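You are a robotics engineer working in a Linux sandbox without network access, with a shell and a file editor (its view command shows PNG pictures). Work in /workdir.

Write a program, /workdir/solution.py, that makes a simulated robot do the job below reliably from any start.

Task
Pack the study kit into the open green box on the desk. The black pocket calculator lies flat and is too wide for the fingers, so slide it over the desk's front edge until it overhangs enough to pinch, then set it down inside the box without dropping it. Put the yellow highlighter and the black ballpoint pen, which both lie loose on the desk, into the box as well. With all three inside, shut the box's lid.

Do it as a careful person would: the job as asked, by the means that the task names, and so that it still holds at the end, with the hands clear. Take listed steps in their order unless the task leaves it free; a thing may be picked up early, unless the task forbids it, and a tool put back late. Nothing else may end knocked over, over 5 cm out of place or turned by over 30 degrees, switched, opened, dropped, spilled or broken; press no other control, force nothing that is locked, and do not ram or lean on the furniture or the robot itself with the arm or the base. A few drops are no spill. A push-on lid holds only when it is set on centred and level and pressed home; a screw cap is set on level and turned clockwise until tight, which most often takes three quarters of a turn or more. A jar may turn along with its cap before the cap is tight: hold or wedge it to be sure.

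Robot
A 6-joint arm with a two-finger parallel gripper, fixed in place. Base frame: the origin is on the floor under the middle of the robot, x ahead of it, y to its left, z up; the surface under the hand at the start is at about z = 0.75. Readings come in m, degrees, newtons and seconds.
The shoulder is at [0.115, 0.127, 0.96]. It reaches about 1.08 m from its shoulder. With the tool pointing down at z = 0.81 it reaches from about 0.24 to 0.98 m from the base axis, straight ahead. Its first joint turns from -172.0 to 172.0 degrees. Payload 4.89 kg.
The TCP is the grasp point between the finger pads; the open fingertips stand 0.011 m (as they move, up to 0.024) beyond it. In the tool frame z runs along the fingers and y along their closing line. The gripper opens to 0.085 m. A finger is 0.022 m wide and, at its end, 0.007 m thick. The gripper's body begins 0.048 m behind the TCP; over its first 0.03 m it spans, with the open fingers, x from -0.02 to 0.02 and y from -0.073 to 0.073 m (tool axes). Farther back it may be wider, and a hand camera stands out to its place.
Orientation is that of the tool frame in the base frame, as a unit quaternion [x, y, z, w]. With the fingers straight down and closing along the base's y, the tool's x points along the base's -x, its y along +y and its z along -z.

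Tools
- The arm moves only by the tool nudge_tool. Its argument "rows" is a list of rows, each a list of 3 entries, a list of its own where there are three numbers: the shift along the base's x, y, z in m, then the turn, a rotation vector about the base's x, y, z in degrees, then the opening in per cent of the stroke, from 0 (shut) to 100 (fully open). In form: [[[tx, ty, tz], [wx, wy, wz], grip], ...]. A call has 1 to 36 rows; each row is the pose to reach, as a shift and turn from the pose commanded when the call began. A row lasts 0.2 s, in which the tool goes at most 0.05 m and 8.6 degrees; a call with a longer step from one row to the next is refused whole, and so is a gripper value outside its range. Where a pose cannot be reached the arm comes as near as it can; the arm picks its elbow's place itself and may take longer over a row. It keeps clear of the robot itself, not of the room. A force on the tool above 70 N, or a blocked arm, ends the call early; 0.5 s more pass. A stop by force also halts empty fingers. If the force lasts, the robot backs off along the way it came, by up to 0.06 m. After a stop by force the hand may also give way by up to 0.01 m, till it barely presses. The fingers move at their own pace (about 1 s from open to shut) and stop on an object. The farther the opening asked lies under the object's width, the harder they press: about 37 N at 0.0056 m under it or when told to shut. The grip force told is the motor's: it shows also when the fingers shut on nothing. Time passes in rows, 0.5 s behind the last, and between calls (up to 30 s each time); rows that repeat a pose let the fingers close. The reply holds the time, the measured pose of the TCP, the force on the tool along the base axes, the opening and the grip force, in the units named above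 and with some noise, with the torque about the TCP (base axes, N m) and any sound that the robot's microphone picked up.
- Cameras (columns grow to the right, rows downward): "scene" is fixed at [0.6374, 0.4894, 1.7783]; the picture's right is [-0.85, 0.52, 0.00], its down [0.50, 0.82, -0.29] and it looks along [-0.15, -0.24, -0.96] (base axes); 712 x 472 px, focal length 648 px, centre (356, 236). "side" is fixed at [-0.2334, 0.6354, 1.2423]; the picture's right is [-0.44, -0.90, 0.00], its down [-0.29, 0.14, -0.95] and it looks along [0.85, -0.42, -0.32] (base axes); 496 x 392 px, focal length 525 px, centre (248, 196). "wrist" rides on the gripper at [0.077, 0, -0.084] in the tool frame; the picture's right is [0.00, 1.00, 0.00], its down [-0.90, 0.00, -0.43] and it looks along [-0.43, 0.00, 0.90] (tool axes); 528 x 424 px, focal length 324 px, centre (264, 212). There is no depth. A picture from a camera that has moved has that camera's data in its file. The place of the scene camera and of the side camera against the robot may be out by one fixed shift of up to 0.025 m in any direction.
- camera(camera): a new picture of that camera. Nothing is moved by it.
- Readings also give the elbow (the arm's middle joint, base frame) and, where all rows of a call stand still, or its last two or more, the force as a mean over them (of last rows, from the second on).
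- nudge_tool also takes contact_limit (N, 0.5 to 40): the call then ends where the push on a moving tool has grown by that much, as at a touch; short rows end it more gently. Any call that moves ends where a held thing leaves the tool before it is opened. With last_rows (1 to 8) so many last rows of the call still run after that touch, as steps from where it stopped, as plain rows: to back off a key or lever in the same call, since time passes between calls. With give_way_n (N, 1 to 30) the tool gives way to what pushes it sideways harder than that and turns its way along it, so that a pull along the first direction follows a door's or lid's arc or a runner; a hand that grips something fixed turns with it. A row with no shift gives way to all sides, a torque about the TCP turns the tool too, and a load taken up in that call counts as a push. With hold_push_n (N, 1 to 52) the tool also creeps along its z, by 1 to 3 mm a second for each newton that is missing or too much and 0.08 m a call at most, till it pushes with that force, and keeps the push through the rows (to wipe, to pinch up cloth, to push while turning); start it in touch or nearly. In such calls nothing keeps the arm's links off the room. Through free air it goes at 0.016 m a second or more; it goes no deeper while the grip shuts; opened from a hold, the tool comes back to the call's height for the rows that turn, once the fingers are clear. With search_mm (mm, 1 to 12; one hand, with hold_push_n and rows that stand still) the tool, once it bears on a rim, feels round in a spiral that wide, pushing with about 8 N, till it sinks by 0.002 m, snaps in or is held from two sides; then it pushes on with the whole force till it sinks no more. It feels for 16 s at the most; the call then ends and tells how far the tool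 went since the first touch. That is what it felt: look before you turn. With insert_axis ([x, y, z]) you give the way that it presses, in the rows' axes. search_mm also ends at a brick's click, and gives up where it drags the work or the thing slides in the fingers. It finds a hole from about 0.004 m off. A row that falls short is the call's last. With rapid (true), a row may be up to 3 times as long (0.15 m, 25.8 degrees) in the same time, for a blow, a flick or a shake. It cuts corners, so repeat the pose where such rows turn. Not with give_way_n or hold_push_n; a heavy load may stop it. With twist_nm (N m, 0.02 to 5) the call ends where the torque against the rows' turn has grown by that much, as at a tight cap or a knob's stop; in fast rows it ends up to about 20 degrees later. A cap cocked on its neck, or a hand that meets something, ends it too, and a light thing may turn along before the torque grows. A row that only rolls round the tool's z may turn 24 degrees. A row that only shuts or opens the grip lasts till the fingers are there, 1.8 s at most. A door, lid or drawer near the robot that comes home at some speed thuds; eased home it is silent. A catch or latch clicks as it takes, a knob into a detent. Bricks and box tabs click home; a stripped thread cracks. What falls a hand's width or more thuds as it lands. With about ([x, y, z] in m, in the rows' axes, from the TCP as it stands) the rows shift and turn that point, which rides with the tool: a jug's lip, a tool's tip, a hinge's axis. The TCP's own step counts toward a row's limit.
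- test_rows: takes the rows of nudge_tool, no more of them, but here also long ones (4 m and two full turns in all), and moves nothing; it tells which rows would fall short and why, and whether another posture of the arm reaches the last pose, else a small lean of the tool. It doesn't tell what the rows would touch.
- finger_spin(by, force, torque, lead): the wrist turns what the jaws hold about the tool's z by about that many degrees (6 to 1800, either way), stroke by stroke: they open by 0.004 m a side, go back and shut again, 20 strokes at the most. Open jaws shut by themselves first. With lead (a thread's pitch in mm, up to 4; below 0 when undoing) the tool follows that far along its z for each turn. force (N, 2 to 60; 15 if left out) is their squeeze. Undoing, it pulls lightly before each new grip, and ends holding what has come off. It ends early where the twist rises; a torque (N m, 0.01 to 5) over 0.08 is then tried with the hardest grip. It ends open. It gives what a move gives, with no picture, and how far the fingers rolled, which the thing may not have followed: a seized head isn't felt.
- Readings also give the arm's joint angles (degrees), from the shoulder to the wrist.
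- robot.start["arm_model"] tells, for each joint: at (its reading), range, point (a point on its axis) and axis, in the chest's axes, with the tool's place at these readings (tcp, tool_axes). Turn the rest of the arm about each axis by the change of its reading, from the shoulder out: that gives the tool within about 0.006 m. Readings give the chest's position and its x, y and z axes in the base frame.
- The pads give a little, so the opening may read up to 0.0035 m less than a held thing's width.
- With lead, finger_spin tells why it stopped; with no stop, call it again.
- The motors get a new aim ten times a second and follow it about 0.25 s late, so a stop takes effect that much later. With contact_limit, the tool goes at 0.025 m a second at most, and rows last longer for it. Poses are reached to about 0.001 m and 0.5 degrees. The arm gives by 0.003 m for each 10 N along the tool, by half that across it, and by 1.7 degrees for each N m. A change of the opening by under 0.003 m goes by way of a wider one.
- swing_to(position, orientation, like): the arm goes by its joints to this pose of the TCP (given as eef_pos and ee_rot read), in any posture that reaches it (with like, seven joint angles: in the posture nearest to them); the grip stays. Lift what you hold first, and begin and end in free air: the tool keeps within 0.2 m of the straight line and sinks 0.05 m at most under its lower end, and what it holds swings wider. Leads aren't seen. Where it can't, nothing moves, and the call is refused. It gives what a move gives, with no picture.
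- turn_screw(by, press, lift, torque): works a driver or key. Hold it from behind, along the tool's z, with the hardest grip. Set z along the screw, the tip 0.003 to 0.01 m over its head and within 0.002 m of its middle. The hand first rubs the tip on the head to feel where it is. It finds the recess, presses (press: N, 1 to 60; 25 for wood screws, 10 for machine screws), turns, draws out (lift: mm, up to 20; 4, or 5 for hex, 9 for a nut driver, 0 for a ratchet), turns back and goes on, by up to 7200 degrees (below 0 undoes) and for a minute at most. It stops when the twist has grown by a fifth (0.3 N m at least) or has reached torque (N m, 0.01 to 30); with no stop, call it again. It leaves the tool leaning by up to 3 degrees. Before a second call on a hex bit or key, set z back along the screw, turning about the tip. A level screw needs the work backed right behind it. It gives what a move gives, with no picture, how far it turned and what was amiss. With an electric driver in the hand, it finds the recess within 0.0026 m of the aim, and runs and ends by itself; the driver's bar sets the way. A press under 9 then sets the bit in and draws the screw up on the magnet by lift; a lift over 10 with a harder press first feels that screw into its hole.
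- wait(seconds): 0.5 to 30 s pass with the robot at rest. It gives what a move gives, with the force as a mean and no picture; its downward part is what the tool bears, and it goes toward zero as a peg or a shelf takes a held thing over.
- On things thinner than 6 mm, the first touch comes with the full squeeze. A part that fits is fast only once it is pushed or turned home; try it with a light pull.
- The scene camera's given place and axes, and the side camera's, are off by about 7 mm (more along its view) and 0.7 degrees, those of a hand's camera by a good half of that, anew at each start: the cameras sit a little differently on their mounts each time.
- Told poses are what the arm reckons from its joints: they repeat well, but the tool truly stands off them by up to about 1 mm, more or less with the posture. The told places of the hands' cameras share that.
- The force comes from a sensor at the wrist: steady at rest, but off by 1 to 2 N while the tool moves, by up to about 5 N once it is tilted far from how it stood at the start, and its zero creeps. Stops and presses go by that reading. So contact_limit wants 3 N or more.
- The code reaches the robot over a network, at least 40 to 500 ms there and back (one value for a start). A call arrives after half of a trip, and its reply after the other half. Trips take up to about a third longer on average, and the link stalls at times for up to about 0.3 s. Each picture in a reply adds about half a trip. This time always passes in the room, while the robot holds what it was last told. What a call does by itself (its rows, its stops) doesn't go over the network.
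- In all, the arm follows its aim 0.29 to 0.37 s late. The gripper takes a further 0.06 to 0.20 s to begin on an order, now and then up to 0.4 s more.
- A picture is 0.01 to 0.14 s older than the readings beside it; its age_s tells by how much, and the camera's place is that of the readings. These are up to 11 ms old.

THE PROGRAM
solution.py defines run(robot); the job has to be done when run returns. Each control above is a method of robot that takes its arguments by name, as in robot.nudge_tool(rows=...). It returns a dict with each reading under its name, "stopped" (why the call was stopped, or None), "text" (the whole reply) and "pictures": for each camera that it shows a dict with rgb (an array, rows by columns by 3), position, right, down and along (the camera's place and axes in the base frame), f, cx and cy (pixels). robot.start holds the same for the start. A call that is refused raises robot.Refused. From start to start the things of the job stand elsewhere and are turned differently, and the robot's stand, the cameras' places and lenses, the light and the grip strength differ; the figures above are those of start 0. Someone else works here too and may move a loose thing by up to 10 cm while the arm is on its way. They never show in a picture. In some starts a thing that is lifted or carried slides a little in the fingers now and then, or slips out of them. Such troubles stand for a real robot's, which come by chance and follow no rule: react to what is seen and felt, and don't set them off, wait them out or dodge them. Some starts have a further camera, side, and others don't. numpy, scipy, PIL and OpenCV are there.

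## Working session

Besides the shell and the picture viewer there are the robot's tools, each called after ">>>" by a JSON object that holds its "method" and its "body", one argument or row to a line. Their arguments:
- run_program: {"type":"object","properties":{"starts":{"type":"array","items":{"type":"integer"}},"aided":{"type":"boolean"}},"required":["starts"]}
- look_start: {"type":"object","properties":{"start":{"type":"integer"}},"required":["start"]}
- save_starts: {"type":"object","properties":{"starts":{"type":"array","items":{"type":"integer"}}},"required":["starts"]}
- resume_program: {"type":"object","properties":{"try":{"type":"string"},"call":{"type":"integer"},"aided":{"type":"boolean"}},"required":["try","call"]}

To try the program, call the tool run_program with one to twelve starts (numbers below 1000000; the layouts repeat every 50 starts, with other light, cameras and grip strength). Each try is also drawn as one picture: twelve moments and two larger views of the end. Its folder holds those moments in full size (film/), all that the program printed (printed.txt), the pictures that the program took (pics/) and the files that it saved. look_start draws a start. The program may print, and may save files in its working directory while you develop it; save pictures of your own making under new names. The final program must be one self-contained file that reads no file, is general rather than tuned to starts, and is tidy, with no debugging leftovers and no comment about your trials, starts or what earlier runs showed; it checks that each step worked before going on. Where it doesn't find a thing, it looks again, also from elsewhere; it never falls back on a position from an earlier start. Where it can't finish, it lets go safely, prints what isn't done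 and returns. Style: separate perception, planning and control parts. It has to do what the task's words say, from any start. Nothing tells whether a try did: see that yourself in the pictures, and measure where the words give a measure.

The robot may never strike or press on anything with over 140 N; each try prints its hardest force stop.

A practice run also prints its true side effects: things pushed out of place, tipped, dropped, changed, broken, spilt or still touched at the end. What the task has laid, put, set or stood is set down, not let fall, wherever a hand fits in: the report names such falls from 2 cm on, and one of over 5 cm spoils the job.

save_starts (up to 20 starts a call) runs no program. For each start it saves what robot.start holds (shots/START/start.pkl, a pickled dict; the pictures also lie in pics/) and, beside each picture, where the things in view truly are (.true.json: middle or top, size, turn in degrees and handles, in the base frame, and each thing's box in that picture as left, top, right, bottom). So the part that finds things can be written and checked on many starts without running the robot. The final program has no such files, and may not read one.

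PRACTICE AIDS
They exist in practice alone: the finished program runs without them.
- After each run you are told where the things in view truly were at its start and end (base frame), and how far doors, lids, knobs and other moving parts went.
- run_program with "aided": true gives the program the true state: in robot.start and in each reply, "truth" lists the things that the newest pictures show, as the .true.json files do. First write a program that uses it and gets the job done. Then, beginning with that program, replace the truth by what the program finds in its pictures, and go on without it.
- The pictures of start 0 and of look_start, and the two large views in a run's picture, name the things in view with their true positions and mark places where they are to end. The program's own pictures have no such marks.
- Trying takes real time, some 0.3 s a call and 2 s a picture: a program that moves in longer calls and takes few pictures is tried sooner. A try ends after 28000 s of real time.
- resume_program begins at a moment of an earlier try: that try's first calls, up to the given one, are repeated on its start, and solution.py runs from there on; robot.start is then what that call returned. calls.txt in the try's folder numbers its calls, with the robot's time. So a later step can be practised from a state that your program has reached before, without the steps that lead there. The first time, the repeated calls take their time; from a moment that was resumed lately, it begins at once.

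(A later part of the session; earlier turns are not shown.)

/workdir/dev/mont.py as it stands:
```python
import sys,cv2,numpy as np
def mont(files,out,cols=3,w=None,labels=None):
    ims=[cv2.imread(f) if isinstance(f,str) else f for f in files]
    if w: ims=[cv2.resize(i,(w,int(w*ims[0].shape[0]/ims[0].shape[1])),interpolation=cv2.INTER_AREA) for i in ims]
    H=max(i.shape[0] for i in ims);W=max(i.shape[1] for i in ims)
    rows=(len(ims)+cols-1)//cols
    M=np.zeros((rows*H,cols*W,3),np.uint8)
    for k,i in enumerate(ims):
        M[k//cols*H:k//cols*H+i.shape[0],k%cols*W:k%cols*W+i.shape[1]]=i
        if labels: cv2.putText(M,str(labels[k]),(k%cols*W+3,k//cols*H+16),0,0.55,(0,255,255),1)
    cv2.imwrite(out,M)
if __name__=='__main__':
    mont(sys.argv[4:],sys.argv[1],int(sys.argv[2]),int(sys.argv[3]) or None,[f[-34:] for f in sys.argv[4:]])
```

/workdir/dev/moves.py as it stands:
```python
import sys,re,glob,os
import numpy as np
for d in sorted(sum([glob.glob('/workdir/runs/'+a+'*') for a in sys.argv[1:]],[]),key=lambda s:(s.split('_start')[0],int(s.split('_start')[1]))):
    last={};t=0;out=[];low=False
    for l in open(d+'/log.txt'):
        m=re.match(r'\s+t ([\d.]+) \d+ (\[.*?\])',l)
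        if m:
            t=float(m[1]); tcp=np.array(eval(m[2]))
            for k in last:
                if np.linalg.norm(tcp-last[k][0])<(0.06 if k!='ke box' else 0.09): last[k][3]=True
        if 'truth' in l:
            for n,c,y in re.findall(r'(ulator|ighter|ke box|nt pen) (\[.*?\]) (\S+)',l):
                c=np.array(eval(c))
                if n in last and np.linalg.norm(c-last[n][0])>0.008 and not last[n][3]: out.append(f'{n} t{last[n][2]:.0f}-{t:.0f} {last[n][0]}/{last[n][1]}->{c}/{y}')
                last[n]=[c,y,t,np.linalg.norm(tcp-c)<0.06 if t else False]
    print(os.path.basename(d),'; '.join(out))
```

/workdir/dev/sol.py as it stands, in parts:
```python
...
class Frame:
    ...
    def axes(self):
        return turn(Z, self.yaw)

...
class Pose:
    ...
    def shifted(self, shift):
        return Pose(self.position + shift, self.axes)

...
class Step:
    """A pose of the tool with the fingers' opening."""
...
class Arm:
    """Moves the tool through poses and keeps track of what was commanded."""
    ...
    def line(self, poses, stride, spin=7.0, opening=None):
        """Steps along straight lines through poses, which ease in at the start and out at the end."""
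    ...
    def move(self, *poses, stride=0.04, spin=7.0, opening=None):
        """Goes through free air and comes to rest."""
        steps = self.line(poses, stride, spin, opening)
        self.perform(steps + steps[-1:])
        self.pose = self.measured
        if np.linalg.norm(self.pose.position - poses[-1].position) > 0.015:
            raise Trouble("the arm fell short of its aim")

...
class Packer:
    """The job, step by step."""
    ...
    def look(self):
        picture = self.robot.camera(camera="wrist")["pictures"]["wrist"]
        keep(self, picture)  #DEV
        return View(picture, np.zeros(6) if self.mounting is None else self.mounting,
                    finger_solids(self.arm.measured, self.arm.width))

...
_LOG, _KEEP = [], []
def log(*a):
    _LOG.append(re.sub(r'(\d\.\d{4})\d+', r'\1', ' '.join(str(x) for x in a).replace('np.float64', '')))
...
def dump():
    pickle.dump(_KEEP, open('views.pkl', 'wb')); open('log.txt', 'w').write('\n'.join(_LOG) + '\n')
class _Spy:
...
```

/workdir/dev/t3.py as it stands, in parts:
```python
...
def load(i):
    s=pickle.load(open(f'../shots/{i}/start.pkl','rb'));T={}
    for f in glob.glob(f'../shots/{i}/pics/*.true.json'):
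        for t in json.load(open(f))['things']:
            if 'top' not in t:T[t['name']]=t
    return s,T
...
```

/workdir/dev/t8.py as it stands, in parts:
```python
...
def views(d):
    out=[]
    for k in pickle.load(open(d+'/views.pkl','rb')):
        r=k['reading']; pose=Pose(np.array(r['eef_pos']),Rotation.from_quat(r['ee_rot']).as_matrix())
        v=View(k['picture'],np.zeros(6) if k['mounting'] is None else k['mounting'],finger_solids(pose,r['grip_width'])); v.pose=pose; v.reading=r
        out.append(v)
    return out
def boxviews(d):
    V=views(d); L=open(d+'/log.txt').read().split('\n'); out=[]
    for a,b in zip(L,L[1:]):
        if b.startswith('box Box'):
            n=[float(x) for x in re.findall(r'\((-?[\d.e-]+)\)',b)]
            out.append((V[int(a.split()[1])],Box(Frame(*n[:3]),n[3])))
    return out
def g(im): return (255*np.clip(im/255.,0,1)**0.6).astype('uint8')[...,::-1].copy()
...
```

```bash
cd /workdir && cat > dev/slides.py <<'E'
import sys,re,glob,os,pickle
import numpy as np
from scipy.spatial.transform import Rotation as R
for d in sorted(sum([glob.glob('/workdir/runs/'+a+'*') for a in sys.argv[1:]],[]),key=lambda s:(s.split('_start')[0],int(s.split('_start')[1]))):
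    V=pickle.load(open(d+'/views.pkl','rb')); L=open(d+'/log.txt').read().split('\n'); out=[]
    for a,b in zip(L,L[1:]):
        if 'truth' in a and b.startswith('  pic'):
            r=V[int(b.split()[1])]['reading']
            if r['grip_force']>10:
                for n,c,y,t in re.findall(r'(ulator|ighter|nt pen) (\[.*?\]) (\S+) (\d+)',a):
                    l=R.from_quat(r['ee_rot']).inv().apply(np.array(eval(c))-r['eef_pos'])
                    if np.linalg.norm(l)<0.07 and abs(l[1])<0.01: out.append(f"{n[-3:]} x{l[0]*1000:.0f} z{l[2]*1000:.0f} t{t}"); gf=r['grip_force']
    print(os.path.basename(d)[4:],'F%.0f'%gf,' | '.join(out))
E
python3 dev/slides.py 007 009 010
```

```text
start1 F24 tor x-1 z43 t58 | tor x-1 z43 t58 | ter x5 z20 t90 | pen x3 z21 t90
start2 F42 tor x-0 z41 t58 | tor x0 z41 t58 | ter x5 z18 t90 | pen x2 z21 t90
start3 F35 tor x-1 z43 t58 | tor x-1 z42 t58 | ter x3 z18 t90 | pen x4 z22 t90
start4 F23 tor x1 z41 t58 | tor x2 z41 t58 | ter x5 z19 t90 | pen x2 z22 t90
start5 F32 tor x-2 z42 t58 | tor x-1 z42 t58 | ter x4 z18 t90 | pen x3 z21 t90
start6 F32 tor x2 z41 t58 | tor x2 z41 t58 | ter x4 z18 t90 | pen x2 z22 t90
start7 F33 tor x-0 z41 t58 | tor x-0 z42 t58 | ter x5 z19 t90 | pen x4 z21 t90
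start8 F38 tor x1 z43 t58 | tor x1 z44 t58 | ter x5 z18 t90 | pen x2 z22 t90
start9 F20 tor x2 z41 t58 | tor x2 z41 t58 | ter x3 z18 t90 | pen x1 z21 t90
start10 F28 tor x-1 z42 t58 | tor x-1 z42 t58 | ter x3 z19 t90 | pen x1 z21 t90
start11 F34 tor x0 z42 t58 | tor x0 z42 t58 | ter x4 z19 t90 | pen x1 z21 t90
start12 F31 tor x-1 z40 t58 | tor x-0 z41 t58 | ter x3 z18 t90 | pen x2 z22 t90
start13 F26 tor x1 z41 t58 | tor x1 z40 t58 | ter x5 z19 t90 | pen x3 z22 t90
start14 F23 tor x-2 z40 t58 | tor x-2 z40 t58 | ter x6 z18 t90 | pen x4 z22 t90
start15 F40 tor x1 z43 t58 | tor x1 z43 t58 | ter x5 z19 t90 | pen x3 z21 t90
start16 F30 tor x3 z42 t58 | tor x2 z41 t58 | ter x4 z19 t90 | pen x2 z23 t90
start17 F19 tor x-3 z43 t58 | tor x-2 z43 t58 | ter x4 z19 t90 | pen x3 z21 t90
start19 F36 tor x-0 z42 t59 | tor x0 z42 t58 | ter x4 z18 t90 | pen x2 z22 t90
start18 F27 tor x-2 z40 t58 | tor x-2 z40 t58 | ter x5 z18 t90 | pen x3 z22 t90
start20 F23 tor x-1 z41 t59 | tor x-1 z41 t58 | ter x4 z19 t90 | pen x2 z22 t90
start21 F22 tor x-1 z41 t58 | tor x-1 z41 t58 | ter x5 z18 t90 | pen x2 z22 t90
start22 F25 tor x-1 z46 t58 | tor x-1 z46 t58 | ter x2 z18 t90 | pen x3 z22 t90
start23 F28 tor x-0 z40 t58 | tor x1 z40 t58 | ter x4 z18 t90 | pen x3 z22 t90
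start24 F37 tor x-0 z42 t58 | tor x0 z42 t58 | ter x4 z18 t90 | pen x2 z22 t90
start25 F34 tor x0 z42 t58 | tor x1 z42 t58 | ter x3 z19 t90 | pen x1 z22 t90
start26 F30 tor x2 z41 t58 | tor x2 z41 t58 | ter x4 z18 t90 | pen x2 z20 t90
start28 F38 tor x2 z43 t58 | tor x1 z43 t58 | ter x4 z19 t90 | pen x2 z22 t90
start34 F34 tor x-2 z43 t58 | tor x-1 z43 t58 | ter x6 z20 t90 | pen x4 z22 t90
start35 F29 tor x6 z42 t58 | tor x6 z42 t58 | ter x3 z19 t90 | pen x2 z21 t90
start38 F32 tor x-1 z42 t58 | tor x-1 z42 t58 | ter x3 z19 t90 | pen x1 z22 t90
```

```bash
cd /workdir && cat > dev/fault.py <<'E'

_follow = Arm.follow
_FAULT = {}
def _faulty(self, steps, **options):
    if not _FAULT:
        rng = np.random.default_rng(int(self.robot.start['pictures']['wrist']['rgb'].sum()))
        _FAULT.update(c=int(rng.integers(1, 50)), h=int(rng.integers(2, 36)), p=int(rng.integers(2, 36)))
        log('NOTE', _FAULT)
    if self.holding and steps[-1].opening == 0:
        k = 'h' if self.width > 0.0135 else 'c' if self.flipped else 'p'
        n = _FAULT[k]
        _FAULT[k] -= len(steps)
        if 0 < n <= len(steps):
            r = _follow(self, steps[:n], **options)
            if r: return r
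            _follow(self, [Step(self.pose, 0.07 if k == 'c' else 0.03)] * 3)
            if k == 'c':
                _follow(self, self.line([self.pose.shifted(-0.03 * self.pose.axes[:, 2])], 0.03))
            _follow(self, [Step(self.pose, 0.0)] * 3)
            log('NOTE dropped', k, self.pose.position.round(3), 'w', self.width)
            return 'stopped: FAULT'
    return _follow(self, steps, **options)
Arm.follow = _faulty
E
cat dev/sol.py dev/fault.py > solution.py; python3 -c "import solution"
```

```text
(no output)
```

>>> {"method": "run_program", "body": {
  "starts": [27,29,30,31,32,33,36,37],
  "aided": true
}}

```text
start 27: the program ran to its end; ended at 412 s after 183 calls; force stops 0; side effects: ballpoint was dropped, not set down; ballpoint pen was let fall 8 cm into its place; picture: runs/011_start27/film.png
truly, at the start (base frame, m): calculator middle [0.528, 0.226, 0.756], turned -138.0 degrees; keepsake box top [0.555, 0.453, 0.753], turned 180.0 degrees; highlighter middle [0.595, 0.053, 0.757], turned -90.0 degrees; keepsake box middle [0.555, 0.453, 0.788], turned -90.0 degrees; ballpoint pen middle [0.602, -0.097, 0.754], turned -90.0 degrees; keepsake box lid middle [0.656, 0.453, 0.896], turned to 105.0 degrees (shut 0.0, open 105.0); fan rotor middle [0.474, -0.372, 0.838], turned to -0.0 degrees (shut 0.0, open 360.0); desk fan middle [0.477, -0.372, 0.809], turned -90.0 degrees
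truly, at the end (base frame, m): calculator middle [0.581, 0.455, 0.76], turned 179.0 degrees; highlighter middle [0.585, 0.448, 0.773], turned -1.0 degrees; keepsake box middle [0.557, 0.453, 0.788], turned -90.0 degrees; ballpoint pen middle [0.545, 0.428, 0.77], turned 1.0 degrees; keepsake box lid middle [0.557, 0.453, 0.833], turned to -0.0 degrees (shut 0.0, open 105.0); lid middle [0.716, 0.655, 0.923], turned -90.0 degrees; lamp head middle [0.81, 0.596, 1.206], turned to 0.0 degrees (shut 0.0, open 60.0); water bottle middle [0.716, 0.655, 0.839], turned -90.0 degrees; lid middle [0.718, 0.745, 0.92], turned -90.0 degrees; enter key middle [0.792, 0.532, 0.774], slid to -0.0 (shut 0.0, open 0.003); snack pouch middle [0.558, 0.837, 1.128], turned 0.0 degrees; flask middle [0.718, 0.745, 0.841], turned -90.0 degrees; laptop middle [0.81, 0.258, 0.821], turned -90.0 degrees; laptop stand middle [0.805, 0.258, 0.797], turned -90.0 degrees; laptop lid middle [0.932, 0.258, 0.991], turned to 114.0 degrees (shut 0.0, open 114.0)
truly, parts that move: keepsake box lid turns from 0 (shut) to 105 (open) degrees: 105 at the start, -0 to 105 on the way, -0 at the end; fan rotor turns from 0 (shut) to 360 (open) degrees: -0 at the start, -0 to -0 on the way, -0 at the end; lamp head turns from 0 (shut) to 60 (open) degrees: 0 at the start, 0 to 0 on the way, 0 at the end; laptop lid turns from 0 (shut) to 114 (open) degrees: 114 at the start, 114 to 114 on the way, 114 at the end; laptop power button slides from 0 (shut) to 2 (open) mm: -0 at the start, -0 to -0 on the way, -0 at the end; enter key slides from 0 (shut) to 3 (open) mm: -0 at the start, -0 to -0 on the way, -0 at the end; left mouse button slides from 0 (shut) to 1 (open) mm: -0 at the start, -0 to -0 on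 the way, -0 at the end; lamp button slides from 0 (shut) to 2 (open) mm: -0 at the start, -0 to -0 on the way, -0 at the end
Trouble: the arm was stopped: FAULT.
Trouble: the arm was stopped: FAULT.
Trouble: the fingers missed the pen.
Trouble: the arm was stopped: FAULT.
The calculator, the highlighter and the pen are in the box, and its lid is shut.

start 29: the program ran to its end; ended at 391 s after 178 calls; force stops 0; side effects: none; picture: runs/011_start29/film.png
truly, at the start (base frame, m): calculator middle [0.509, 0.219, 0.756], turned 87.0 degrees; keepsake box top [0.555, 0.453, 0.753], turned 180.0 degrees; highlighter middle [0.595, 0.053, 0.757], turned -90.0 degrees; keepsake box middle [0.555, 0.453, 0.788], turned -90.0 degrees; ballpoint pen middle [0.602, -0.097, 0.754], turned -90.0 degrees; keepsake box lid middle [0.656, 0.453, 0.896], turned to 105.0 degrees (shut 0.0, open 105.0); lid middle [0.47, 0.835, 1.161], turned 0.0 degrees; glue bottle middle [0.47, 0.835, 1.108], turned 0.0 degrees
truly, at the end (base frame, m): calculator middle [0.578, 0.457, 0.76], turned -180.0 degrees; keepsake box top [0.555, 0.453, 0.753], turned 180.0 degrees; highlighter middle [0.586, 0.449, 0.773], turned 180.0 degrees; keepsake box middle [0.555, 0.453, 0.788], turned -90.0 degrees; ballpoint pen middle [0.558, 0.451, 0.77], turned 0.0 degrees; keepsake box lid middle [0.657, 0.453, 0.896], turned to 105.0 degrees (shut 0.0, open 105.0); lid middle [0.716, 0.655, 0.923], turned -90.0 degrees; lamp head middle [0.81, 0.596, 1.206], turned to 0.0 degrees (shut 0.0, open 60.0); water bottle middle [0.716, 0.655, 0.839], turned -90.0 degrees; lid middle [0.718, 0.745, 0.92], turned -90.0 degrees; snack pouch middle [0.558, 0.837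, 1.128], turned 0.0 degrees; glue bottle middle [0.47, 0.835, 1.108], turned 0.0 degrees; lid middle [0.47, 0.835, 1.161], turned 0.0 degrees; laptop middle [0.81, 0.258, 0.821], turned -90.0 degrees; flask middle [0.718, 0.745, 0.841], turned -90.0 degrees; laptop stand middle [0.805, 0.258, 0.797], turned -90.0 degrees
truly, parts that move: keepsake box lid turns from 0 (shut) to 105 (open) degrees: 105 at the start, 105 to 105 on the way, 105 at the end; lamp head turns from 0 (shut) to 60 (open) degrees: 0 at the start, 0 to 0 on the way, 0 at the end; laptop lid turns from 0 (shut) to 114 (open) degrees: 114 at the start, 114 to 114 on the way, 114 at the end; enter key slides from 0 (shut) to 3 (open) mm: -0 at the start, -0 to -0 on the way, -0 at the end; laptop power button slides from 0 (shut) to 2 (open) mm: -0 at the start, -0 to -0 on the way, -0 at the end; left mouse button slides from 0 (shut) to 1 (open) mm: -0 at the start, -0 to -0 on the way, -0 at the end; lamp button slides from 0 (shut) to 2 (open) mm: -0 at the start, -0 to -0 on the way, -0 at the end; space key slides from 0 (shut) to 3 (open) mm: -0 at the start, -0 to -0 on the way, -0 at the end
Trouble: the calculator slipped out.
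Trouble: the calculator wasn't found.
Trouble: the calculator wasn't found.
Trouble: the calculator wasn't found.
Trouble: the calculator wasn't found.
Trouble: the arm was stopped: FAULT.
Trouble: the arm was stopped: FAULT.
Not done: the box lacks the calculator, so its lid is left open.

start 30: the program ran to its end; ended at 392 s after 173 calls; force stops 0; side effects: ballpoint pen was let fall 4 cm into its place; picture: runs/011_start30/film.png
truly, at the start (base frame, m): calculator middle [0.54, 0.206, 0.756], turned -144.0 degrees; keepsake box top [0.555, 0.453, 0.753], turned 180.0 degrees; highlighter middle [0.595, 0.053, 0.757], turned -90.0 degrees; keepsake box middle [0.555, 0.453, 0.788], turned -90.0 degrees; ballpoint pen middle [0.602, -0.097, 0.754], turned -90.0 degrees; keepsake box lid middle [0.656, 0.453, 0.896], turned to 105.0 degrees (shut 0.0, open 105.0); lid middle [0.47, 0.835, 1.161], turned 0.0 degrees; glue bottle middle [0.47, 0.835, 1.108], turned 0.0 degrees
truly, at the end (base frame, m): calculator middle [0.584, 0.454, 0.76], turned 0.0 degrees; keepsake box top [0.558, 0.453, 0.753], turned 180.0 degrees; highlighter middle [0.571, 0.444, 0.773], turned 180.0 degrees; keepsake box middle [0.558, 0.453, 0.788], turned -90.0 degrees; ballpoint pen middle [0.517, 0.42, 0.758], turned 22.0 degrees; keepsake box lid middle [0.659, 0.453, 0.896], turned to 105.0 degrees (shut 0.0, open 105.0); lid middle [0.716, 0.655, 0.923], turned -90.0 degrees; lamp head middle [0.81, 0.596, 1.206], turned to 0.0 degrees (shut 0.0, open 60.0); water bottle middle [0.716, 0.655, 0.839], turned -90.0 degrees; lid middle [0.718, 0.745, 0.92], turned -90.0 degrees; enter key middle [0.792, 0.532, 0.774], slid to -0.0 (shut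 0.0, open 0.003); snack pouch middle [0.558, 0.837, 1.128], turned 0.0 degrees; glue bottle middle [0.47, 0.835, 1.108], turned 0.0 degrees; lid middle [0.47, 0.835, 1.161], turned 0.0 degrees; laptop middle [0.81, 0.258, 0.821], turned -90.0 degrees; flask middle [0.718, 0.745, 0.841], turned -90.0 degrees
truly, parts that move: keepsake box lid turns from 0 (shut) to 105 (open) degrees: 105 at the start, 105 to 105 on the way, 105 at the end; lamp head turns from 0 (shut) to 60 (open) degrees: 0 at the start, 0 to 0 on the way, 0 at the end; laptop lid turns from 0 (shut) to 114 (open) degrees: 114 at the start, 114 to 114 on the way, 114 at the end; laptop power button slides from 0 (shut) to 2 (open) mm: -0 at the start, -0 to -0 on the way, -0 at the end; enter key slides from 0 (shut) to 3 (open) mm: -0 at the start, -0 to -0 on the way, -0 at the end; left mouse button slides from 0 (shut) to 1 (open) mm: -0 at the start, -0 to -0 on the way, -0 at the end; space key slides from 0 (shut) to 3 (open) mm: -0 at the start, -0 to -0 on the way, -0 at the end; phone stand plate turns from 0 (shut) to 50 (open) degrees: -0 at the start, -0 to -0 on the way, -0 at the end
Trouble: the arm was stopped: FAULT.
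Trouble: the calculator wasn't found.
Trouble: the calculator wasn't found.
Trouble: the calculator wasn't found.
Trouble: the calculator wasn't found.
Trouble: the arm was stopped: FAULT.
Trouble: the arm was stopped: FAULT.
Not done: the box lacks the calculator, so its lid is left open.

start 31: the program ran to its end; ended at 479 s after 174 calls; force stops 0; side effects: highlighter was dropped, not set down; highlighter was let fall 8 cm into its place; picture: runs/011_start31/film.png
truly, at the start (base frame, m): calculator middle [0.539, 0.227, 0.756], turned -14.0 degrees; keepsake box top [0.555, 0.453, 0.753], turned 180.0 degrees; highlighter middle [0.595, 0.053, 0.757], turned -90.0 degrees; keepsake box middle [0.555, 0.453, 0.788], turned -90.0 degrees; ballpoint pen middle [0.602, -0.097, 0.754], turned -90.0 degrees; keepsake box lid middle [0.656, 0.453, 0.896], turned to 105.0 degrees (shut 0.0, open 105.0)
truly, at the end (base frame, m): calculator middle [0.583, 0.46, 0.76], turned 179.0 degrees; keepsake box top [0.556, 0.453, 0.753], turned 180.0 degrees; highlighter middle [0.592, 0.418, 0.773], turned 35.0 degrees; keepsake box middle [0.556, 0.453, 0.788], turned -90.0 degrees; ballpoint pen middle [0.545, 0.45, 0.77], turned 6.0 degrees; keepsake box lid middle [0.658, 0.453, 0.896], turned to 105.0 degrees (shut 0.0, open 105.0); lid middle [0.716, 0.655, 0.923], turned -90.0 degrees; lamp head middle [0.81, 0.596, 1.206], turned to 0.0 degrees (shut 0.0, open 60.0); water bottle middle [0.716, 0.655, 0.839], turned -90.0 degrees; lid middle [0.718, 0.745, 0.92], turned -90.0 degrees; enter key middle [0.792, 0.532, 0.774], slid to -0.0 (shut 0.0, open 0.003); laptop middle [0.81, 0.258, 0.821], turned -90.0 degrees;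 flask middle [0.718, 0.745, 0.841], turned -90.0 degrees; laptop stand middle [0.805, 0.258, 0.797], turned -90.0 degrees; laptop lid middle [0.932, 0.258, 0.991], turned to 114.0 degrees (shut 0.0, open 114.0)
truly, parts that move: keepsake box lid turns from 0 (shut) to 105 (open) degrees: 105 at the start, 105 to 105 on the way, 105 at the end; lamp head turns from 0 (shut) to 60 (open) degrees: 0 at the start, 0 to 0 on the way, 0 at the end; laptop lid turns from 0 (shut) to 114 (open) degrees: 114 at the start, 114 to 114 on the way, 114 at the end; laptop power button slides from 0 (shut) to 2 (open) mm: -0 at the start, -0 to -0 on the way, -0 at the end; enter key slides from 0 (shut) to 3 (open) mm: -0 at the start, -0 to -0 on the way, -0 at the end; left mouse button slides from 0 (shut) to 1 (open) mm: -0 at the start, -0 to -0 on the way, -0 at the end; space key slides from 0 (shut) to 3 (open) mm: -0 at the start, -0 to -0 on the way, -0 at the end; phone stand plate turns from 0 (shut) to 50 (open) degrees: -0 at the start, -0 to -0 on the way, -0 at the end
Trouble: the calculator slipped out.
Trouble: the calculator wasn't found.
Trouble: the calculator wasn't found.
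Trouble: the calculator wasn't found.
Trouble: the calculator wasn't found.
Trouble: the arm was stopped: FAULT.
Trouble: the arm was stopped: FAULT.
Not done: the box lacks the calculator, so its lid is left open.

start 32: the program ran to its end; ended at 322 s after 138 calls; force stops 0; side effects: ballpoint was dropped, not set down; ballpoint pen was let fall 7 cm into its place; picture: runs/011_start32/film.png
truly, at the start (base frame, m): calculator middle [0.53, 0.223, 0.756], turned -148.0 degrees; keepsake box top [0.555, 0.453, 0.753], turned 180.0 degrees; highlighter middle [0.595, 0.053, 0.757], turned -90.0 degrees; keepsake box middle [0.555, 0.453, 0.788], turned -90.0 degrees; ballpoint pen middle [0.602, -0.097, 0.754], turned -90.0 degrees; keepsake box lid middle [0.656, 0.453, 0.896], turned to 105.0 degrees (shut 0.0, open 105.0)
truly, at the end (base frame, m): calculator middle [0.594, 0.448, 0.76], turned -179.0 degrees; highlighter middle [0.607, 0.412, 0.773], turned 167.0 degrees; keepsake box middle [0.59, 0.445, 0.788], turned -88.0 degrees; ballpoint pen middle [0.572, 0.439, 0.77], turned -3.0 degrees; keepsake box lid middle [0.59, 0.445, 0.833], turned to -0.0 degrees (shut 0.0, open 105.0); lid middle [0.716, 0.655, 0.923], turned -90.0 degrees; lamp head middle [0.81, 0.596, 1.206], turned to 0.0 degrees (shut 0.0, open 60.0); water bottle middle [0.716, 0.655, 0.839], turned -90.0 degrees; enter key middle [0.792, 0.532, 0.774], slid to -0.0 (shut 0.0, open 0.003); laptop middle [0.81, 0.258, 0.821], turned -90.0 degrees; flask middle [0.718, 0.745, 0.841], turned -90.0 degrees; laptop lid middle [0.932, 0.258, 0.991], turned to 114.0 degrees (shut 0.0, open 114.0); laptop stand middle [0.805, 0.258, 0.797], turned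 -90.0 degrees
truly, parts that move: keepsake box lid turns from 0 (shut) to 105 (open) degrees: 105 at the start, -0 to 105 on the way, -0 at the end; lamp head turns from 0 (shut) to 60 (open) degrees: 0 at the start, 0 to 0 on the way, 0 at the end; laptop lid turns from 0 (shut) to 114 (open) degrees: 114 at the start, 114 to 114 on the way, 114 at the end; laptop power button slides from 0 (shut) to 2 (open) mm: -0 at the start, -0 to -0 on the way, -0 at the end; enter key slides from 0 (shut) to 3 (open) mm: -0 at the start, -0 to -0 on the way, -0 at the end; left mouse button slides from 0 (shut) to 1 (open) mm: -0 at the start, -0 to -0 on the way, -0 at the end; space key slides from 0 (shut) to 3 (open) mm: -0 at the start, -0 to -0 on the way, -0 at the end; desk drawer slides from 0 (shut) to 320 (open) mm: 0 at the start, 0 to 0 on the way, 0 at the end
Trouble: the calculator slipped out.
Trouble: the arm was stopped: FAULT.
Trouble: the pen slipped out.
The calculator, the highlighter and the pen are in the box, and its lid is shut.

start 33: the program ran to its end; ended at 331 s after 144 calls; force stops 0; side effects: calculator on the floor; calculator was dropped, not set down; picture: runs/011_start33/film.png
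truly, at the start (base frame, m): calculator middle [0.583, 0.136, 0.756], turned 179.0 degrees; keepsake box top [0.605, 0.403, 0.753], turned 180.0 degrees; highlighter middle [0.645, 0.003, 0.757], turned -90.0 degrees; keepsake box middle [0.605, 0.403, 0.788], turned -90.0 degrees; ballpoint pen middle [0.652, -0.147, 0.754], turned -90.0 degrees; keepsake box lid middle [0.706, 0.403, 0.896], turned to 105.0 degrees (shut 0.0, open 105.0)
truly, at the end (base frame, m): keepsake box top [0.605, 0.403, 0.753], turned 180.0 degrees; highlighter middle [0.638, 0.399, 0.761], turned -1.0 degrees; keepsake box middle [0.605, 0.403, 0.788], turned -90.0 degrees; ballpoint pen middle [0.609, 0.4, 0.758], turned 0.0 degrees; keepsake box lid middle [0.706, 0.403, 0.896], turned to 105.0 degrees (shut 0.0, open 105.0); lid middle [0.766, 0.605, 0.923], turned -90.0 degrees; lamp head middle [0.86, 0.545, 1.206], turned to 0.0 degrees (shut 0.0, open 60.0); water bottle middle [0.766, 0.605, 0.839], turned -90.0 degrees; enter key middle [0.842, 0.482, 0.774], slid to -0.0 (shut 0.0, open 0.003); laptop middle [0.86, 0.208, 0.821], turned -90.0 degrees; flask middle [0.768, 0.695, 0.841], turned -90.0 degrees; laptop stand middle [0.855, 0.208, 0.797], turned -90.0 degrees; laptop lid middle [0.982, 0.208, 0.991], turned to 114.0 degrees (shut 0.0, open 114.0)
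truly, parts that move: keepsake box lid turns from 0 (shut) to 105 (open) degrees: 105 at the start, 105 to 105 on the way, 105 at the end; lamp head turns from 0 (shut) to 60 (open) degrees: 0 at the start, 0 to 0 on the way, 0 at the end; bear charm turns from 0 (shut) to 70 (open) degrees: -0 at the start, -0 to -0 on the way, -0 at the end; laptop lid turns from 0 (shut) to 114 (open) degrees: 114 at the start, 114 to 114 on the way, 114 at the end; laptop power button slides from 0 (shut) to 2 (open) mm: -0 at the start, -0 to -0 on the way, -0 at the end; left mouse button slides from 0 (shut) to 1 (open) mm: -0 at the start, -0 to -0 on the way, -0 at the end; enter key slides from 0 (shut) to 3 (open) mm: -0 at the start, -0 to -0 on the way, -0 at the end; phone stand plate turns from 0 (shut) to 50 (open) degrees: -0 at the start, -0 to -0 on the way, -0 at the end
Trouble: the calculator and the desk's edge weren't both seen.
Trouble: the calculator wasn't found.
Trouble: the calculator wasn't found.
Trouble: the calculator wasn't found.
Trouble: the calculator wasn't found.
Trouble: the arm was stopped: FAULT.
Trouble: the arm was stopped: FAULT.
Not done: the box lacks the calculator, so its lid is left open.

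start 36: the program ran to its end; ended at 446 s after 172 calls; force stops 0; side effects: none; picture: runs/011_start36/film.png
truly, at the start (base frame, m): calculator middle [0.585, 0.152, 0.756], turned 165.0 degrees; keepsake box top [0.605, 0.403, 0.753], turned 180.0 degrees; highlighter middle [0.645, 0.003, 0.757], turned -90.0 degrees; keepsake box middle [0.605, 0.403, 0.788], turned -90.0 degrees; ballpoint pen middle [0.652, -0.147, 0.754], turned -90.0 degrees; keepsake box lid middle [0.706, 0.403, 0.896], turned to 105.0 degrees (shut 0.0, open 105.0); glue bottle middle [0.52, 0.785, 1.108], turned 0.0 degrees
truly, at the end (base frame, m): calculator middle [0.582, 0.22, 0.756], turned 3.0 degrees; keepsake box top [0.605, 0.403, 0.753], turned 180.0 degrees; highlighter middle [0.639, 0.393, 0.761], turned -180.0 degrees; keepsake box middle [0.605, 0.403, 0.788], turned -90.0 degrees; ballpoint pen middle [0.609, 0.399, 0.758], turned 0.0 degrees; keepsake box lid middle [0.706, 0.403, 0.896], turned to 105.0 degrees (shut 0.0, open 105.0); lid middle [0.766, 0.605, 0.923], turned -90.0 degrees; lamp head middle [0.86, 0.545, 1.206], turned to 0.0 degrees (shut 0.0, open 60.0); water bottle middle [0.766, 0.605, 0.839], turned -90.0 degrees; enter key middle [0.842, 0.482, 0.774], slid to -0.0 (shut 0.0, open 0.003); glue bottle middle [0.52, 0.785, 1.108], turned 0.0 degrees; laptop middle [0.86, 0.208, 0.821], turned -90.0 degrees; flask middle [0.768, 0.695, 0.841], turned -90.0 degrees; laptop stand middle [0.855, 0.208, 0.797], turned -90.0 degrees; laptop lid middle [0.982, 0.208, 0.991], turned to 114.0 degrees (shut 0.0, open 114.0)
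truly, parts that move: keepsake box lid turns from 0 (shut) to 105 (open) degrees: 105 at the start, 105 to 105 on the way, 105 at the end; lamp head turns from 0 (shut) to 60 (open) degrees: 0 at the start, 0 to 0 on the way, 0 at the end; laptop lid turns from 0 (shut) to 114 (open) degrees: 114 at the start, 114 to 114 on the way, 114 at the end; laptop power button slides from 0 (shut) to 2 (open) mm: -0 at the start, -0 to -0 on the way, -0 at the end; enter key slides from 0 (shut) to 3 (open) mm: -0 at the start, -0 to -0 on the way, -0 at the end; left mouse button slides from 0 (shut) to 1 (open) mm: -0 at the start, -0 to -0 on the way, -0 at the end; phone stand plate turns from 0 (shut) to 50 (open) degrees: -0 at the start, -0 to -0 on the way, -0 at the end; desk drawer slides from 0 (shut) to 320 (open) mm: 0 at the start, 0 to 0 on the way, 0 at the end
Trouble: the arm was stopped: FAULT.
Trouble: the calculator wasn't found.
Trouble: the calculator wasn't found.
Trouble: the calculator wasn't found.
Trouble: the calculator wasn't found.
Trouble: the arm was stopped: FAULT.
Trouble: the arm was stopped in row 4: the held thing left the tool; the commanded pose is now the measured one.
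Not done: the box lacks the calculator, so its lid is left open.

start 37: the program ran to its end; ended at 434 s after 186 calls; force stops 0; side effects: highlighter was let fall 4 cm into its place; picture: runs/011_start37/film.png
truly, at the start (base frame, m): calculator middle [0.537, 0.227, 0.756], turned 160.0 degrees; keepsake box top [0.555, 0.453, 0.753], turned 180.0 degrees; highlighter middle [0.595, 0.053, 0.757], turned -90.0 degrees; keepsake box middle [0.555, 0.453, 0.788], turned -90.0 degrees; ballpoint pen middle [0.602, -0.097, 0.754], turned -90.0 degrees; keepsake box lid middle [0.656, 0.453, 0.896], turned to 105.0 degrees (shut 0.0, open 105.0); laptop middle [0.811, 0.258, 0.821], turned -90.0 degrees; laptop lid middle [0.932, 0.258, 0.991], turned to 114.0 degrees (shut 0.0, open 114.0); laptop stand middle [0.805, 0.258, 0.797], turned -90.0 degrees; laptop power button middle [0.899, 0.108, 0.861], slid to -0.0 (shut 0.0, open 0.002)
truly, at the end (base frame, m): calculator middle [0.601, 0.455, 0.793], turned 0.0 degrees; keepsake box top [0.558, 0.453, 0.753], turned -180.0 degrees; highlighter middle [0.553, 0.455, 0.761], turned 2.0 degrees; keepsake box middle [0.558, 0.453, 0.788], turned -90.0 degrees; ballpoint pen middle [0.567, 0.451, 0.758], turned 1.0 degrees; keepsake box lid middle [0.659, 0.453, 0.896], turned to 105.0 degrees (shut 0.0, open 105.0); lid middle [0.716, 0.655, 0.923], turned -90.0 degrees; lamp head middle [0.81, 0.596, 1.206], turned to 0.0 degrees (shut 0.0, open 60.0); water bottle middle [0.716, 0.655, 0.839], turned -90.0 degrees; lid middle [0.718, 0.745, 0.92], turned -90.0 degrees; enter key middle [0.792, 0.532, 0.774], slid to -0.0 (shut 0.0, open 0.003); laptop middle [0.81,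 0.258, 0.821], turned -90.0 degrees; flask middle [0.718, 0.745, 0.841], turned -90.0 degrees; laptop stand middle [0.805, 0.258, 0.797], turned -90.0 degrees; laptop lid middle [0.932, 0.258, 0.991], turned to 114.0 degrees (shut 0.0, open 114.0)
truly, parts that move: keepsake box lid turns from 0 (shut) to 105 (open) degrees: 105 at the start, 105 to 105 on the way, 105 at the end; laptop lid turns from 0 (shut) to 114 (open) degrees: 114 at the start, 114 to 114 on the way, 114 at the end; laptop power button slides from 0 (shut) to 2 (open) mm: -0 at the start, -0 to -0 on the way, -0 at the end; lamp head turns from 0 (shut) to 60 (open) degrees: 0 at the start, 0 to 0 on the way, 0 at the end; enter key slides from 0 (shut) to 3 (open) mm: -0 at the start, -0 to -0 on the way, -0 at the end; left mouse button slides from 0 (shut) to 1 (open) mm: -0 at the start, -0 to -0 on the way, -0 at the end; lamp button slides from 0 (shut) to 2 (open) mm: -0 at the start, -0 to -0 on the way, -0 at the end; space key slides from 0 (shut) to 3 (open) mm: -0 at the start, -0 to -0 on the way, -0 at the end
Trouble: the calculator slipped out.
Trouble: the calculator wasn't found.
Trouble: the calculator wasn't found.
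Trouble: the calculator wasn't found.
Trouble: the calculator wasn't found.
Trouble: the arm was stopped: FAULT.
Trouble: the pen is no longer where it was.
Trouble: the arm was stopped: FAULT.
Not done: the box lacks the calculator, so its lid is left open.
```

```bash
cd /workdir && python3 dev/moves.py 011 | awk 'NF>1' | cut -c1-330; grep -n "NOTE" runs/011_start{27,33,36}/log.txt | cut -c6-; sed -n '26,50p' runs/011_start33/log.txt | grep -v '^  pic' | cut -c1-125; echo; grep -B12 -A1 "missed the pen" runs/011_start27/log.txt | sed 's/ulator.*nt pen/pen/' | cut -c1-110; echo;  grep -B7 -A1 "TROUBLE.*left the tool" runs/011_start36/log.txt | sed 's/ulator.*nt pen/pen/'| cut -c1-130
```

```text
011_start30 ulator t37-43 [0.54  0.206 0.756]/-144.0->[0.499 0.158 0.756]/-144.0
011_start37 nt pen t356-362 [ 0.602 -0.097  0.754]/-90.0->[ 0.607 -0.036  0.754]/-95.0
011_start27/log.txt:1:NOTE {'c': 21, 'h': 19, 'p': 26}
011_start27/log.txt:80:NOTE dropped c [0.443 0.27  0.952] w 0.0
011_start27/log.txt:163:NOTE dropped h [0.547 0.24  0.875] w 0.0
011_start27/log.txt:228:NOTE dropped p [0.548 0.432 0.875] w 0.0
011_start33/log.txt:1:NOTE {'c': 17, 'h': 10, 'p': 19}
011_start33/log.txt:153:NOTE dropped h [0.633 0.06  0.875] w 0.0
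011_start33/log.txt:203:NOTE dropped p [0.596 0.203 0.875] w 0.0
011_start36/log.txt:1:NOTE {'c': 18, 'h': 21, 'p': 7}
011_start36/log.txt:80:NOTE dropped c [0.474 0.215 0.921] w 0.0
011_start36/log.txt:189:NOTE dropped h [0.59  0.228 0.875] w 0.0
rods [Frame(x=(0.6478), y=(0.0020), yaw=(-1.0567)), Frame(x=(0.6546), y=(-0.1473), yaw=(-0.3515))]
    t 37.3 12 [0.6526, 0.1347, 0.9439] F [0.8, 0.0, 0.2] w 0.0852 0.0 q [0, 30, 0, 79, 88, 90, 0] 
      truth ulator [0.583, 0.136, 0.756] 179.0 0| ighter [0.645, 0.003, 0.757] -90.0 90| ke box [0.605, 0.403, 0.788] -90.0 0
calc Frame(x=(0.5835), y=(0.1350), yaw=178.4549) edge Frame(x=(0.4810), y=(0.1266), yaw=(-0.3254))
    t 40.7 8 [0.5895, 0.1354, 0.8734] F [-0.1, -0.2, 0.1] w 0.0852 0.0 q [0, 18, 0, 112, 130, 90, 2] 
    t 42.9 7 [0.59, 0.1353, 0.8228] F [0.1, -0.5, -0.5] w 0.0852 0.1 q [0, 23, 0, 114, 137, 90, 2] 
      truth ulator [0.583, 0.136, 0.756] 179.0 0| ighter [0.645, 0.003, 0.757] -90.0 90| ke box [0.605, 0.403, 0.788] -90.0 0
  close Frame(x=(0.5836), y=(0.1348), yaw=178.1883)
    t 45.5 7 [0.5894, 0.1346, 0.7816] F [0.0, 0.6, -0.5] w 0.0852 0.1 q [0, 27, 0, 116, 143, 90, 2] 
    t 47.5 9 [0.5893, 0.1348, 0.7727] F [0.4, 0.0, 0.7] w 0.0852 0.2 q [0, 28, 0, 116, 144, 90, 2] stopped in row 7: TOUCH
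    t 49.2 5 [0.5903, 0.1343, 0.7713] F [-2.0, -1.7, 9.5] w 0.0856 1.0 q [0, 29, 0, 116, 144, 91, 2] 
    t 50.1 1 [0.5888, 0.1344, 0.7713] F [2.0, -1.4, 7.0] w 0.0856 1.7 q [1, 29, 0, 116, 145, 91, 1] 
    t 53.9 15 [0.5024, 0.215, 0.77] F [2.6, -2.1, 9.1] w 0.0868 2.7 q [11, 24, 0, 125, 149, 91, 11] 
    t 55.6 5 [0.5006, 0.2159, 0.7857] F [0.4, 0.2, -0.6] w 0.0852 0.0 q [10, 22, 0, 125, 146, 90, 11]  heard: thud, thud
    t 57.9 8 [0.5001, 0.2156, 0.8758] F [0.2, 0.1, -0.3] w 0.0852 0.0 q [10, 11, 0, 121, 131, 90, 11] 
    t 60.3 8 [0.5643, 0.2157, 0.9435] F [-0.5, 0.5, -0.3] w 0.0852 0.1 q [8, 21, 0, 92, 93, 87, 7] 
      truth ulator [0.435, 0.178, 0.006] -8.0 180| ighter [0.645, 0.003, 0.757] -90.0 90| ke box [0.605, 0.403, 0.788] -90.0 
calc None edge Frame(x=(0.4815), y=(0.2155), yaw=(-0.2626))
TROUBLE the calculator and the desk's edge weren't both seen
    t 63.2 6 [0.5797, 0.2153, 0.9858] F [-0.1, 0.7, -0.4] w 0.0852 0.0 q [8, 21, 0, 85, 86, 87, 7] 
    t 65.3 7 [0.5798, 0.2152, 1.04] F [0.1, 0.3, 0.2] w 0.0852 0.0 q [8, 20, 0, 79, 79, 87, 7] 
    t 68.0 10 [0.6016, 0.4029, 1.0629] F [0.3, 0.6, -0.3] w 0.0852 0.0 q [24, 28, 0, 65, 86, 87, 24] 

    t 304.7 18 [0.5873, -0.0506, 1.1493] F [0.9, 0.6, -0.6] w 0.0847 0.0 q [-20, 3, 0, 86, 89, 90, -20] 
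      truth pen [0.602, -0.097, 0.754] -90.0 90| ox lid [0.658, 0.453, 0.896] 105.0 |
  pic 31
pen Frame(x=(0.6078), y=(-0.0962), yaw=(0.6312))
    t 308.9 12 [0.6082, -0.096, 0.8743] F [1.4, 1.4, 0.4] w 0.05 0.0 q [-24, 19, 0, 110, 129, 90, -24] 
    t 311.0 7 [0.6075, -0.0958, 0.8247] F [-0.1, 1.2, 0.1] w 0.05 0.0 q [-24, 23, 0, 113, 136, 90, -24] 
      truth pen [0.602, -0.097, 0.754] -90.0 90| ox lid [0.658, 0.453, 0.896] 105.0 |
  pic 32
  close Frame(x=(0.6060), y=(-0.0952), yaw=(2.1075))
    t 313.2 6 [0.6062, -0.0954, 0.7921] F [0.5, 0.4, 0.1] w 0.0258 0.1 q [-24, 27, 0, 114, 141, 90, -26] 
    t 315.1 6 [0.6062, -0.0955, 0.7755] F [0.9, 1.1, 1.1] w 0.0258 0.1 q [-24, 29, 0, 115, 144, 90, -26] 
    t 317.1 3 [0.6062, -0.0955, 0.7754] F [0.6, 1.2, 0.8] w 0.0 27.9 q [-24, 29, 0, 115, 144, 90, -26] 
TROUBLE the fingers missed the pen
    t 319.0 6 [0.6059, -0.0954, 0.8206] F [-0.2, 0.8, -0.1] w 0.0 28.3 q [-24, 24, 0, 114, 137, 90, -26] 

      truth pen [0.652, -0.147, 0.754] -90.0 90| ox lid [0.706, 0.403, 0.896] 105.0 |
  pic 47
  close Frame(x=(0.6556), y=(-0.1465), yaw=(1.4543))
    t 389.3 6 [0.6557, -0.146, 0.7922] F [0.3, -0.6, 0.7] w 0.0261 0.0 q [-26, 32, 0, 104, 136, 90, -28] 
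    t 391.5 6 [0.6554, -0.1466, 0.7759] F [0.6, -0.3, 0.0] w 0.0261 0.0 q [-26, 34, 0, 104, 138, 90, -28] 
    t 393.7 3 [0.6559, -0.1467, 0.7799] F [-1.5, 0.9, 9.5] w 0.0045 38.4 q [-26, 34, 0, 104, 138, 90, -28] 
    t 395.3 7 [0.6552, -0.147, 0.7954] F [-0.2, -0.4, 1.1] w 0.0 33.6 q [-26, 32, 0, 104, 136, 90, -28] stopped in row 4: the held
TROUBLE the arm was stopped in row 4: the held thing left the tool; the commanded pose is now the measured one
    t 397.5 6 [0.6551, -0.1468, 0.8395] F [0.4, -0.6, 0.1] w 0.0 34.2 q [-26, 28, 0, 102, 130, 90, -28] 
```

```bash
cd /workdir && grep -A8 "missed the pen" runs/011_start27/log.txt | grep truth | sed 's/ulator.*nt pen/pen/' | cut -c1-70; grep -A8 "TROUBLE.*left the tool" runs/011_start36/log.txt | grep truth| sed 's/ulator.*nt pen/pen/'| cut -c1-70; ls runs/011_start33/film; grep -A3 "t 57.9" runs/011_start33/log.txt | head -1 | cut -c1-80
```

```text
      truth pen [0.568, -0.037, 0.754] -89.0 90| ox lid [0.658, 0.453,
      truth pen [0.653, -0.147, 0.754] -89.0 90| ox lid [0.706, 0.403,
00_0s.png
01_18s.png
02_43s.png
03_63s.png
04_93s.png
05_112s.png
06_133s.png
07_163s.png
08_200s.png
09_243s.png
10_285s.png
11_331s.png
    t 57.9 8 [0.5001, 0.2156, 0.8758] F [0.2, 0.1, -0.3] w 0.0852 0.0 q [10, 11,
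```

```bash
cd /workdir && python3 -c "
import cv2
im=cv2.imread('runs/011_start33/film.png')[:400]
cv2.imwrite('dev/m1.png',(255*(im/255.)**0.7).astype('uint8'))"
```

```text
(no output)
```

View /workdir/dev/m1.png

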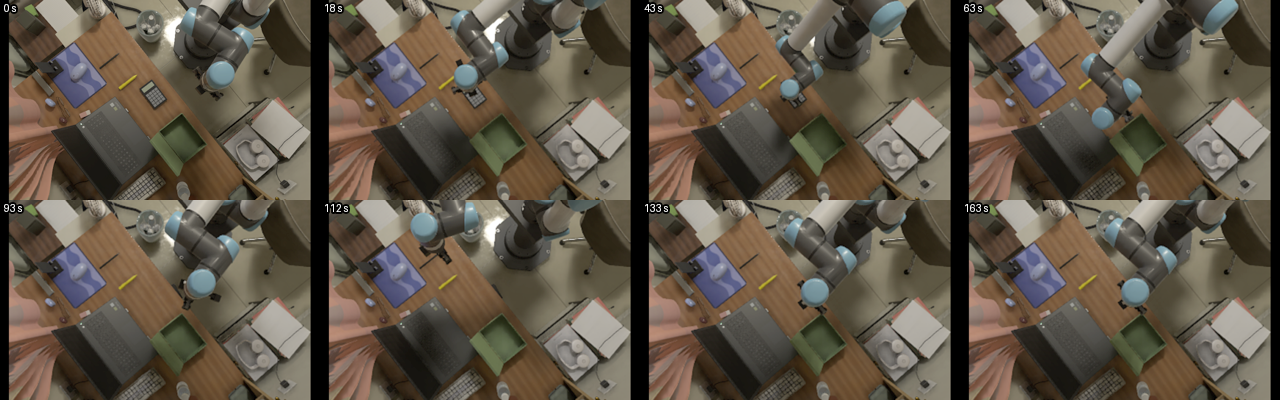

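```bash
cd /workdir && grep -E " (42.9|45.5|47.5) s" runs/011_start33/calls.txt; grep mounting runs/011_start33/log.txt; cat dev/sol.py > solution.py && cat >> solution.py <<'E'
def run(robot):
    p=Packer(_Spy(robot)); arm=p.arm
    p.look()
    for h in (0.008,0.012,0.03):
        arm.move(arm.pose.shifted(h*Z)); p.look()
    dump(); print(_LOG[0][:70])
E
```

```text
18 42.9 s nudge_tool
20 45.5 s nudge_tool
21 47.5 s nudge_tool
mounting [-3.5  1.5 -3.4  4.6 -5.8 -0.2] 0.2096
```

>>> {"method": "resume_program", "body": {
  "try": "011_start33",
  "call": 21,
  "aided": true
}}

```text
start 33: the program ran to its end; ended at 54 s after 7 calls; force stops 0; side effects: none; picture: runs/012_start33/film.png
truly, at the start (base frame, m): calculator middle [0.583, 0.136, 0.756], turned 179.0 degrees; keepsake box top [0.605, 0.403, 0.753], turned 180.0 degrees; highlighter middle [0.645, 0.003, 0.757], turned -90.0 degrees; keepsake box middle [0.605, 0.403, 0.788], turned -90.0 degrees; ballpoint pen middle [0.652, -0.147, 0.754], turned -90.0 degrees; keepsake box lid middle [0.706, 0.403, 0.896], turned to 105.0 degrees (shut 0.0, open 105.0)
truly, at the end (base frame, m): calculator middle [0.538, 0.087, 0.756], turned 180.0 degrees; keepsake box top [0.605, 0.403, 0.753], turned 180.0 degrees; highlighter middle [0.645, 0.003, 0.757], turned -90.0 degrees; keepsake box middle [0.605, 0.403, 0.788], turned -90.0 degrees; ballpoint pen middle [0.652, -0.147, 0.754], turned -90.0 degrees; keepsake box lid middle [0.706, 0.403, 0.896], turned to 105.0 degrees (shut 0.0, open 105.0); laptop middle [0.861, 0.208, 0.821], turned -90.0 degrees; laptop stand middle [0.855, 0.208, 0.797], turned -90.0 degrees; eraser middle [0.925, -0.005, 0.756],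 turned -15.0 degrees; left mouse button middle [0.836, -0.182, 0.783], slid to -0.0 (shut 0.0, open 0.001); computer mouse middle [0.815, -0.2, 0.771], turned -76.0 degrees; mouse mat middle [0.845, -0.202, 0.751], turned -90.0 degrees; enter key middle [0.842, 0.482, 0.774], slid to -0.0 (shut 0.0, open 0.003); laptop lid middle [0.982, 0.208, 0.991], turned to 114.0 degrees (shut 0.0, open 114.0)
truly, parts that move: keepsake box lid turns from 0 (shut) to 105 (open) degrees: 105 at the start, 105 to 105 on the way, 105 at the end; lamp head turns from 0 (shut) to 60 (open) degrees: 0 at the start, 0 to 0 on the way, 0 at the end; bear charm turns from 0 (shut) to 70 (open) degrees: -0 at the start, -0 to -0 on the way, -0 at the end; laptop lid turns from 0 (shut) to 114 (open) degrees: 114 at the start, 114 to 114 on the way, 114 at the end; left mouse button slides from 0 (shut) to 1 (open) mm: -0 at the start, -0 to -0 on the way, -0 at the end; enter key slides from 0 (shut) to 3 (open) mm: -0 at the start, -0 to -0 on the way, -0 at the end
      truth ulator [0.538, 0.087, 0.756] 180.0 0| ighter [0.645, 0.003
```

```bash
cd /workdir && python3 dev/mont.py dev/m1.png 3 440 runs/011_start33/pics/$(ls runs/011_start33/pics | grep wrist.png | sed -n 10p) $(ls runs/012_start33/pics/*wrist.png | tail -4 | head -2)
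```

```text
(no output)
```

View /workdir/dev/m1.png

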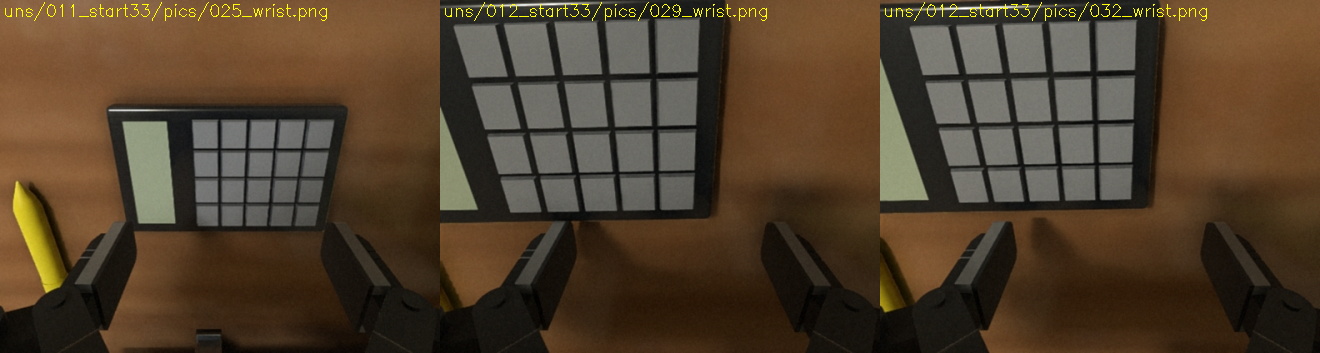

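```bash
cd /workdir/dev && for s in 29 30 31 32 36 37; do grep -A14 "dropped c" ../runs/011_start$s/log.txt | grep -m2 -E "dropped|truth" | cut -c1-62 | tr '\n' ' '; echo; done; python3 - <<'E'
from t8 import *
ims=[]
for s in (29,30,31,37,36):
    B=boxviews(f'/workdir/runs/011_start{s}')
    ims.append(g(B[1][0].rgb))
V=views('/workdir/runs/011_start36')
k=[i for i,v in enumerate(V) if np.allclose(v.position,B[1][0].position)][0]
ims.append(g(V[k+1].rgb)); print(k)
mont(ims,'/workdir/dev/m1.png',3,440)
E
```

```text
NOTE dropped c [0.542 0.453 0.923] w 0.0       truth ulator [0.581, 0.457, 0.76] -180.0 180| ighter [0. 
NOTE dropped c [0.539 0.452 0.95 ] w 0.0       truth ulator [0.595, 0.454, 0.788] 0.0 135| ighter [0.59 
NOTE dropped c [0.539 0.454 0.936] w 0.0       truth ulator [0.583, 0.46, 0.76] 179.0 180| ighter [0.59 
NOTE dropped c [0.549 0.454 0.88 ] w 0.0       truth ulator [0.594, 0.448, 0.76] -179.0 0| ighter [0.59 
NOTE dropped c [0.474 0.215 0.921] w 0.0       truth ulator [0.582, 0.22, 0.756] 3.0 180| ighter [0.645 
NOTE dropped c [0.541 0.454 0.931] w 0.0       truth ulator [0.599, 0.455, 0.793] 0.0 124| ighter [0.59 
13
```

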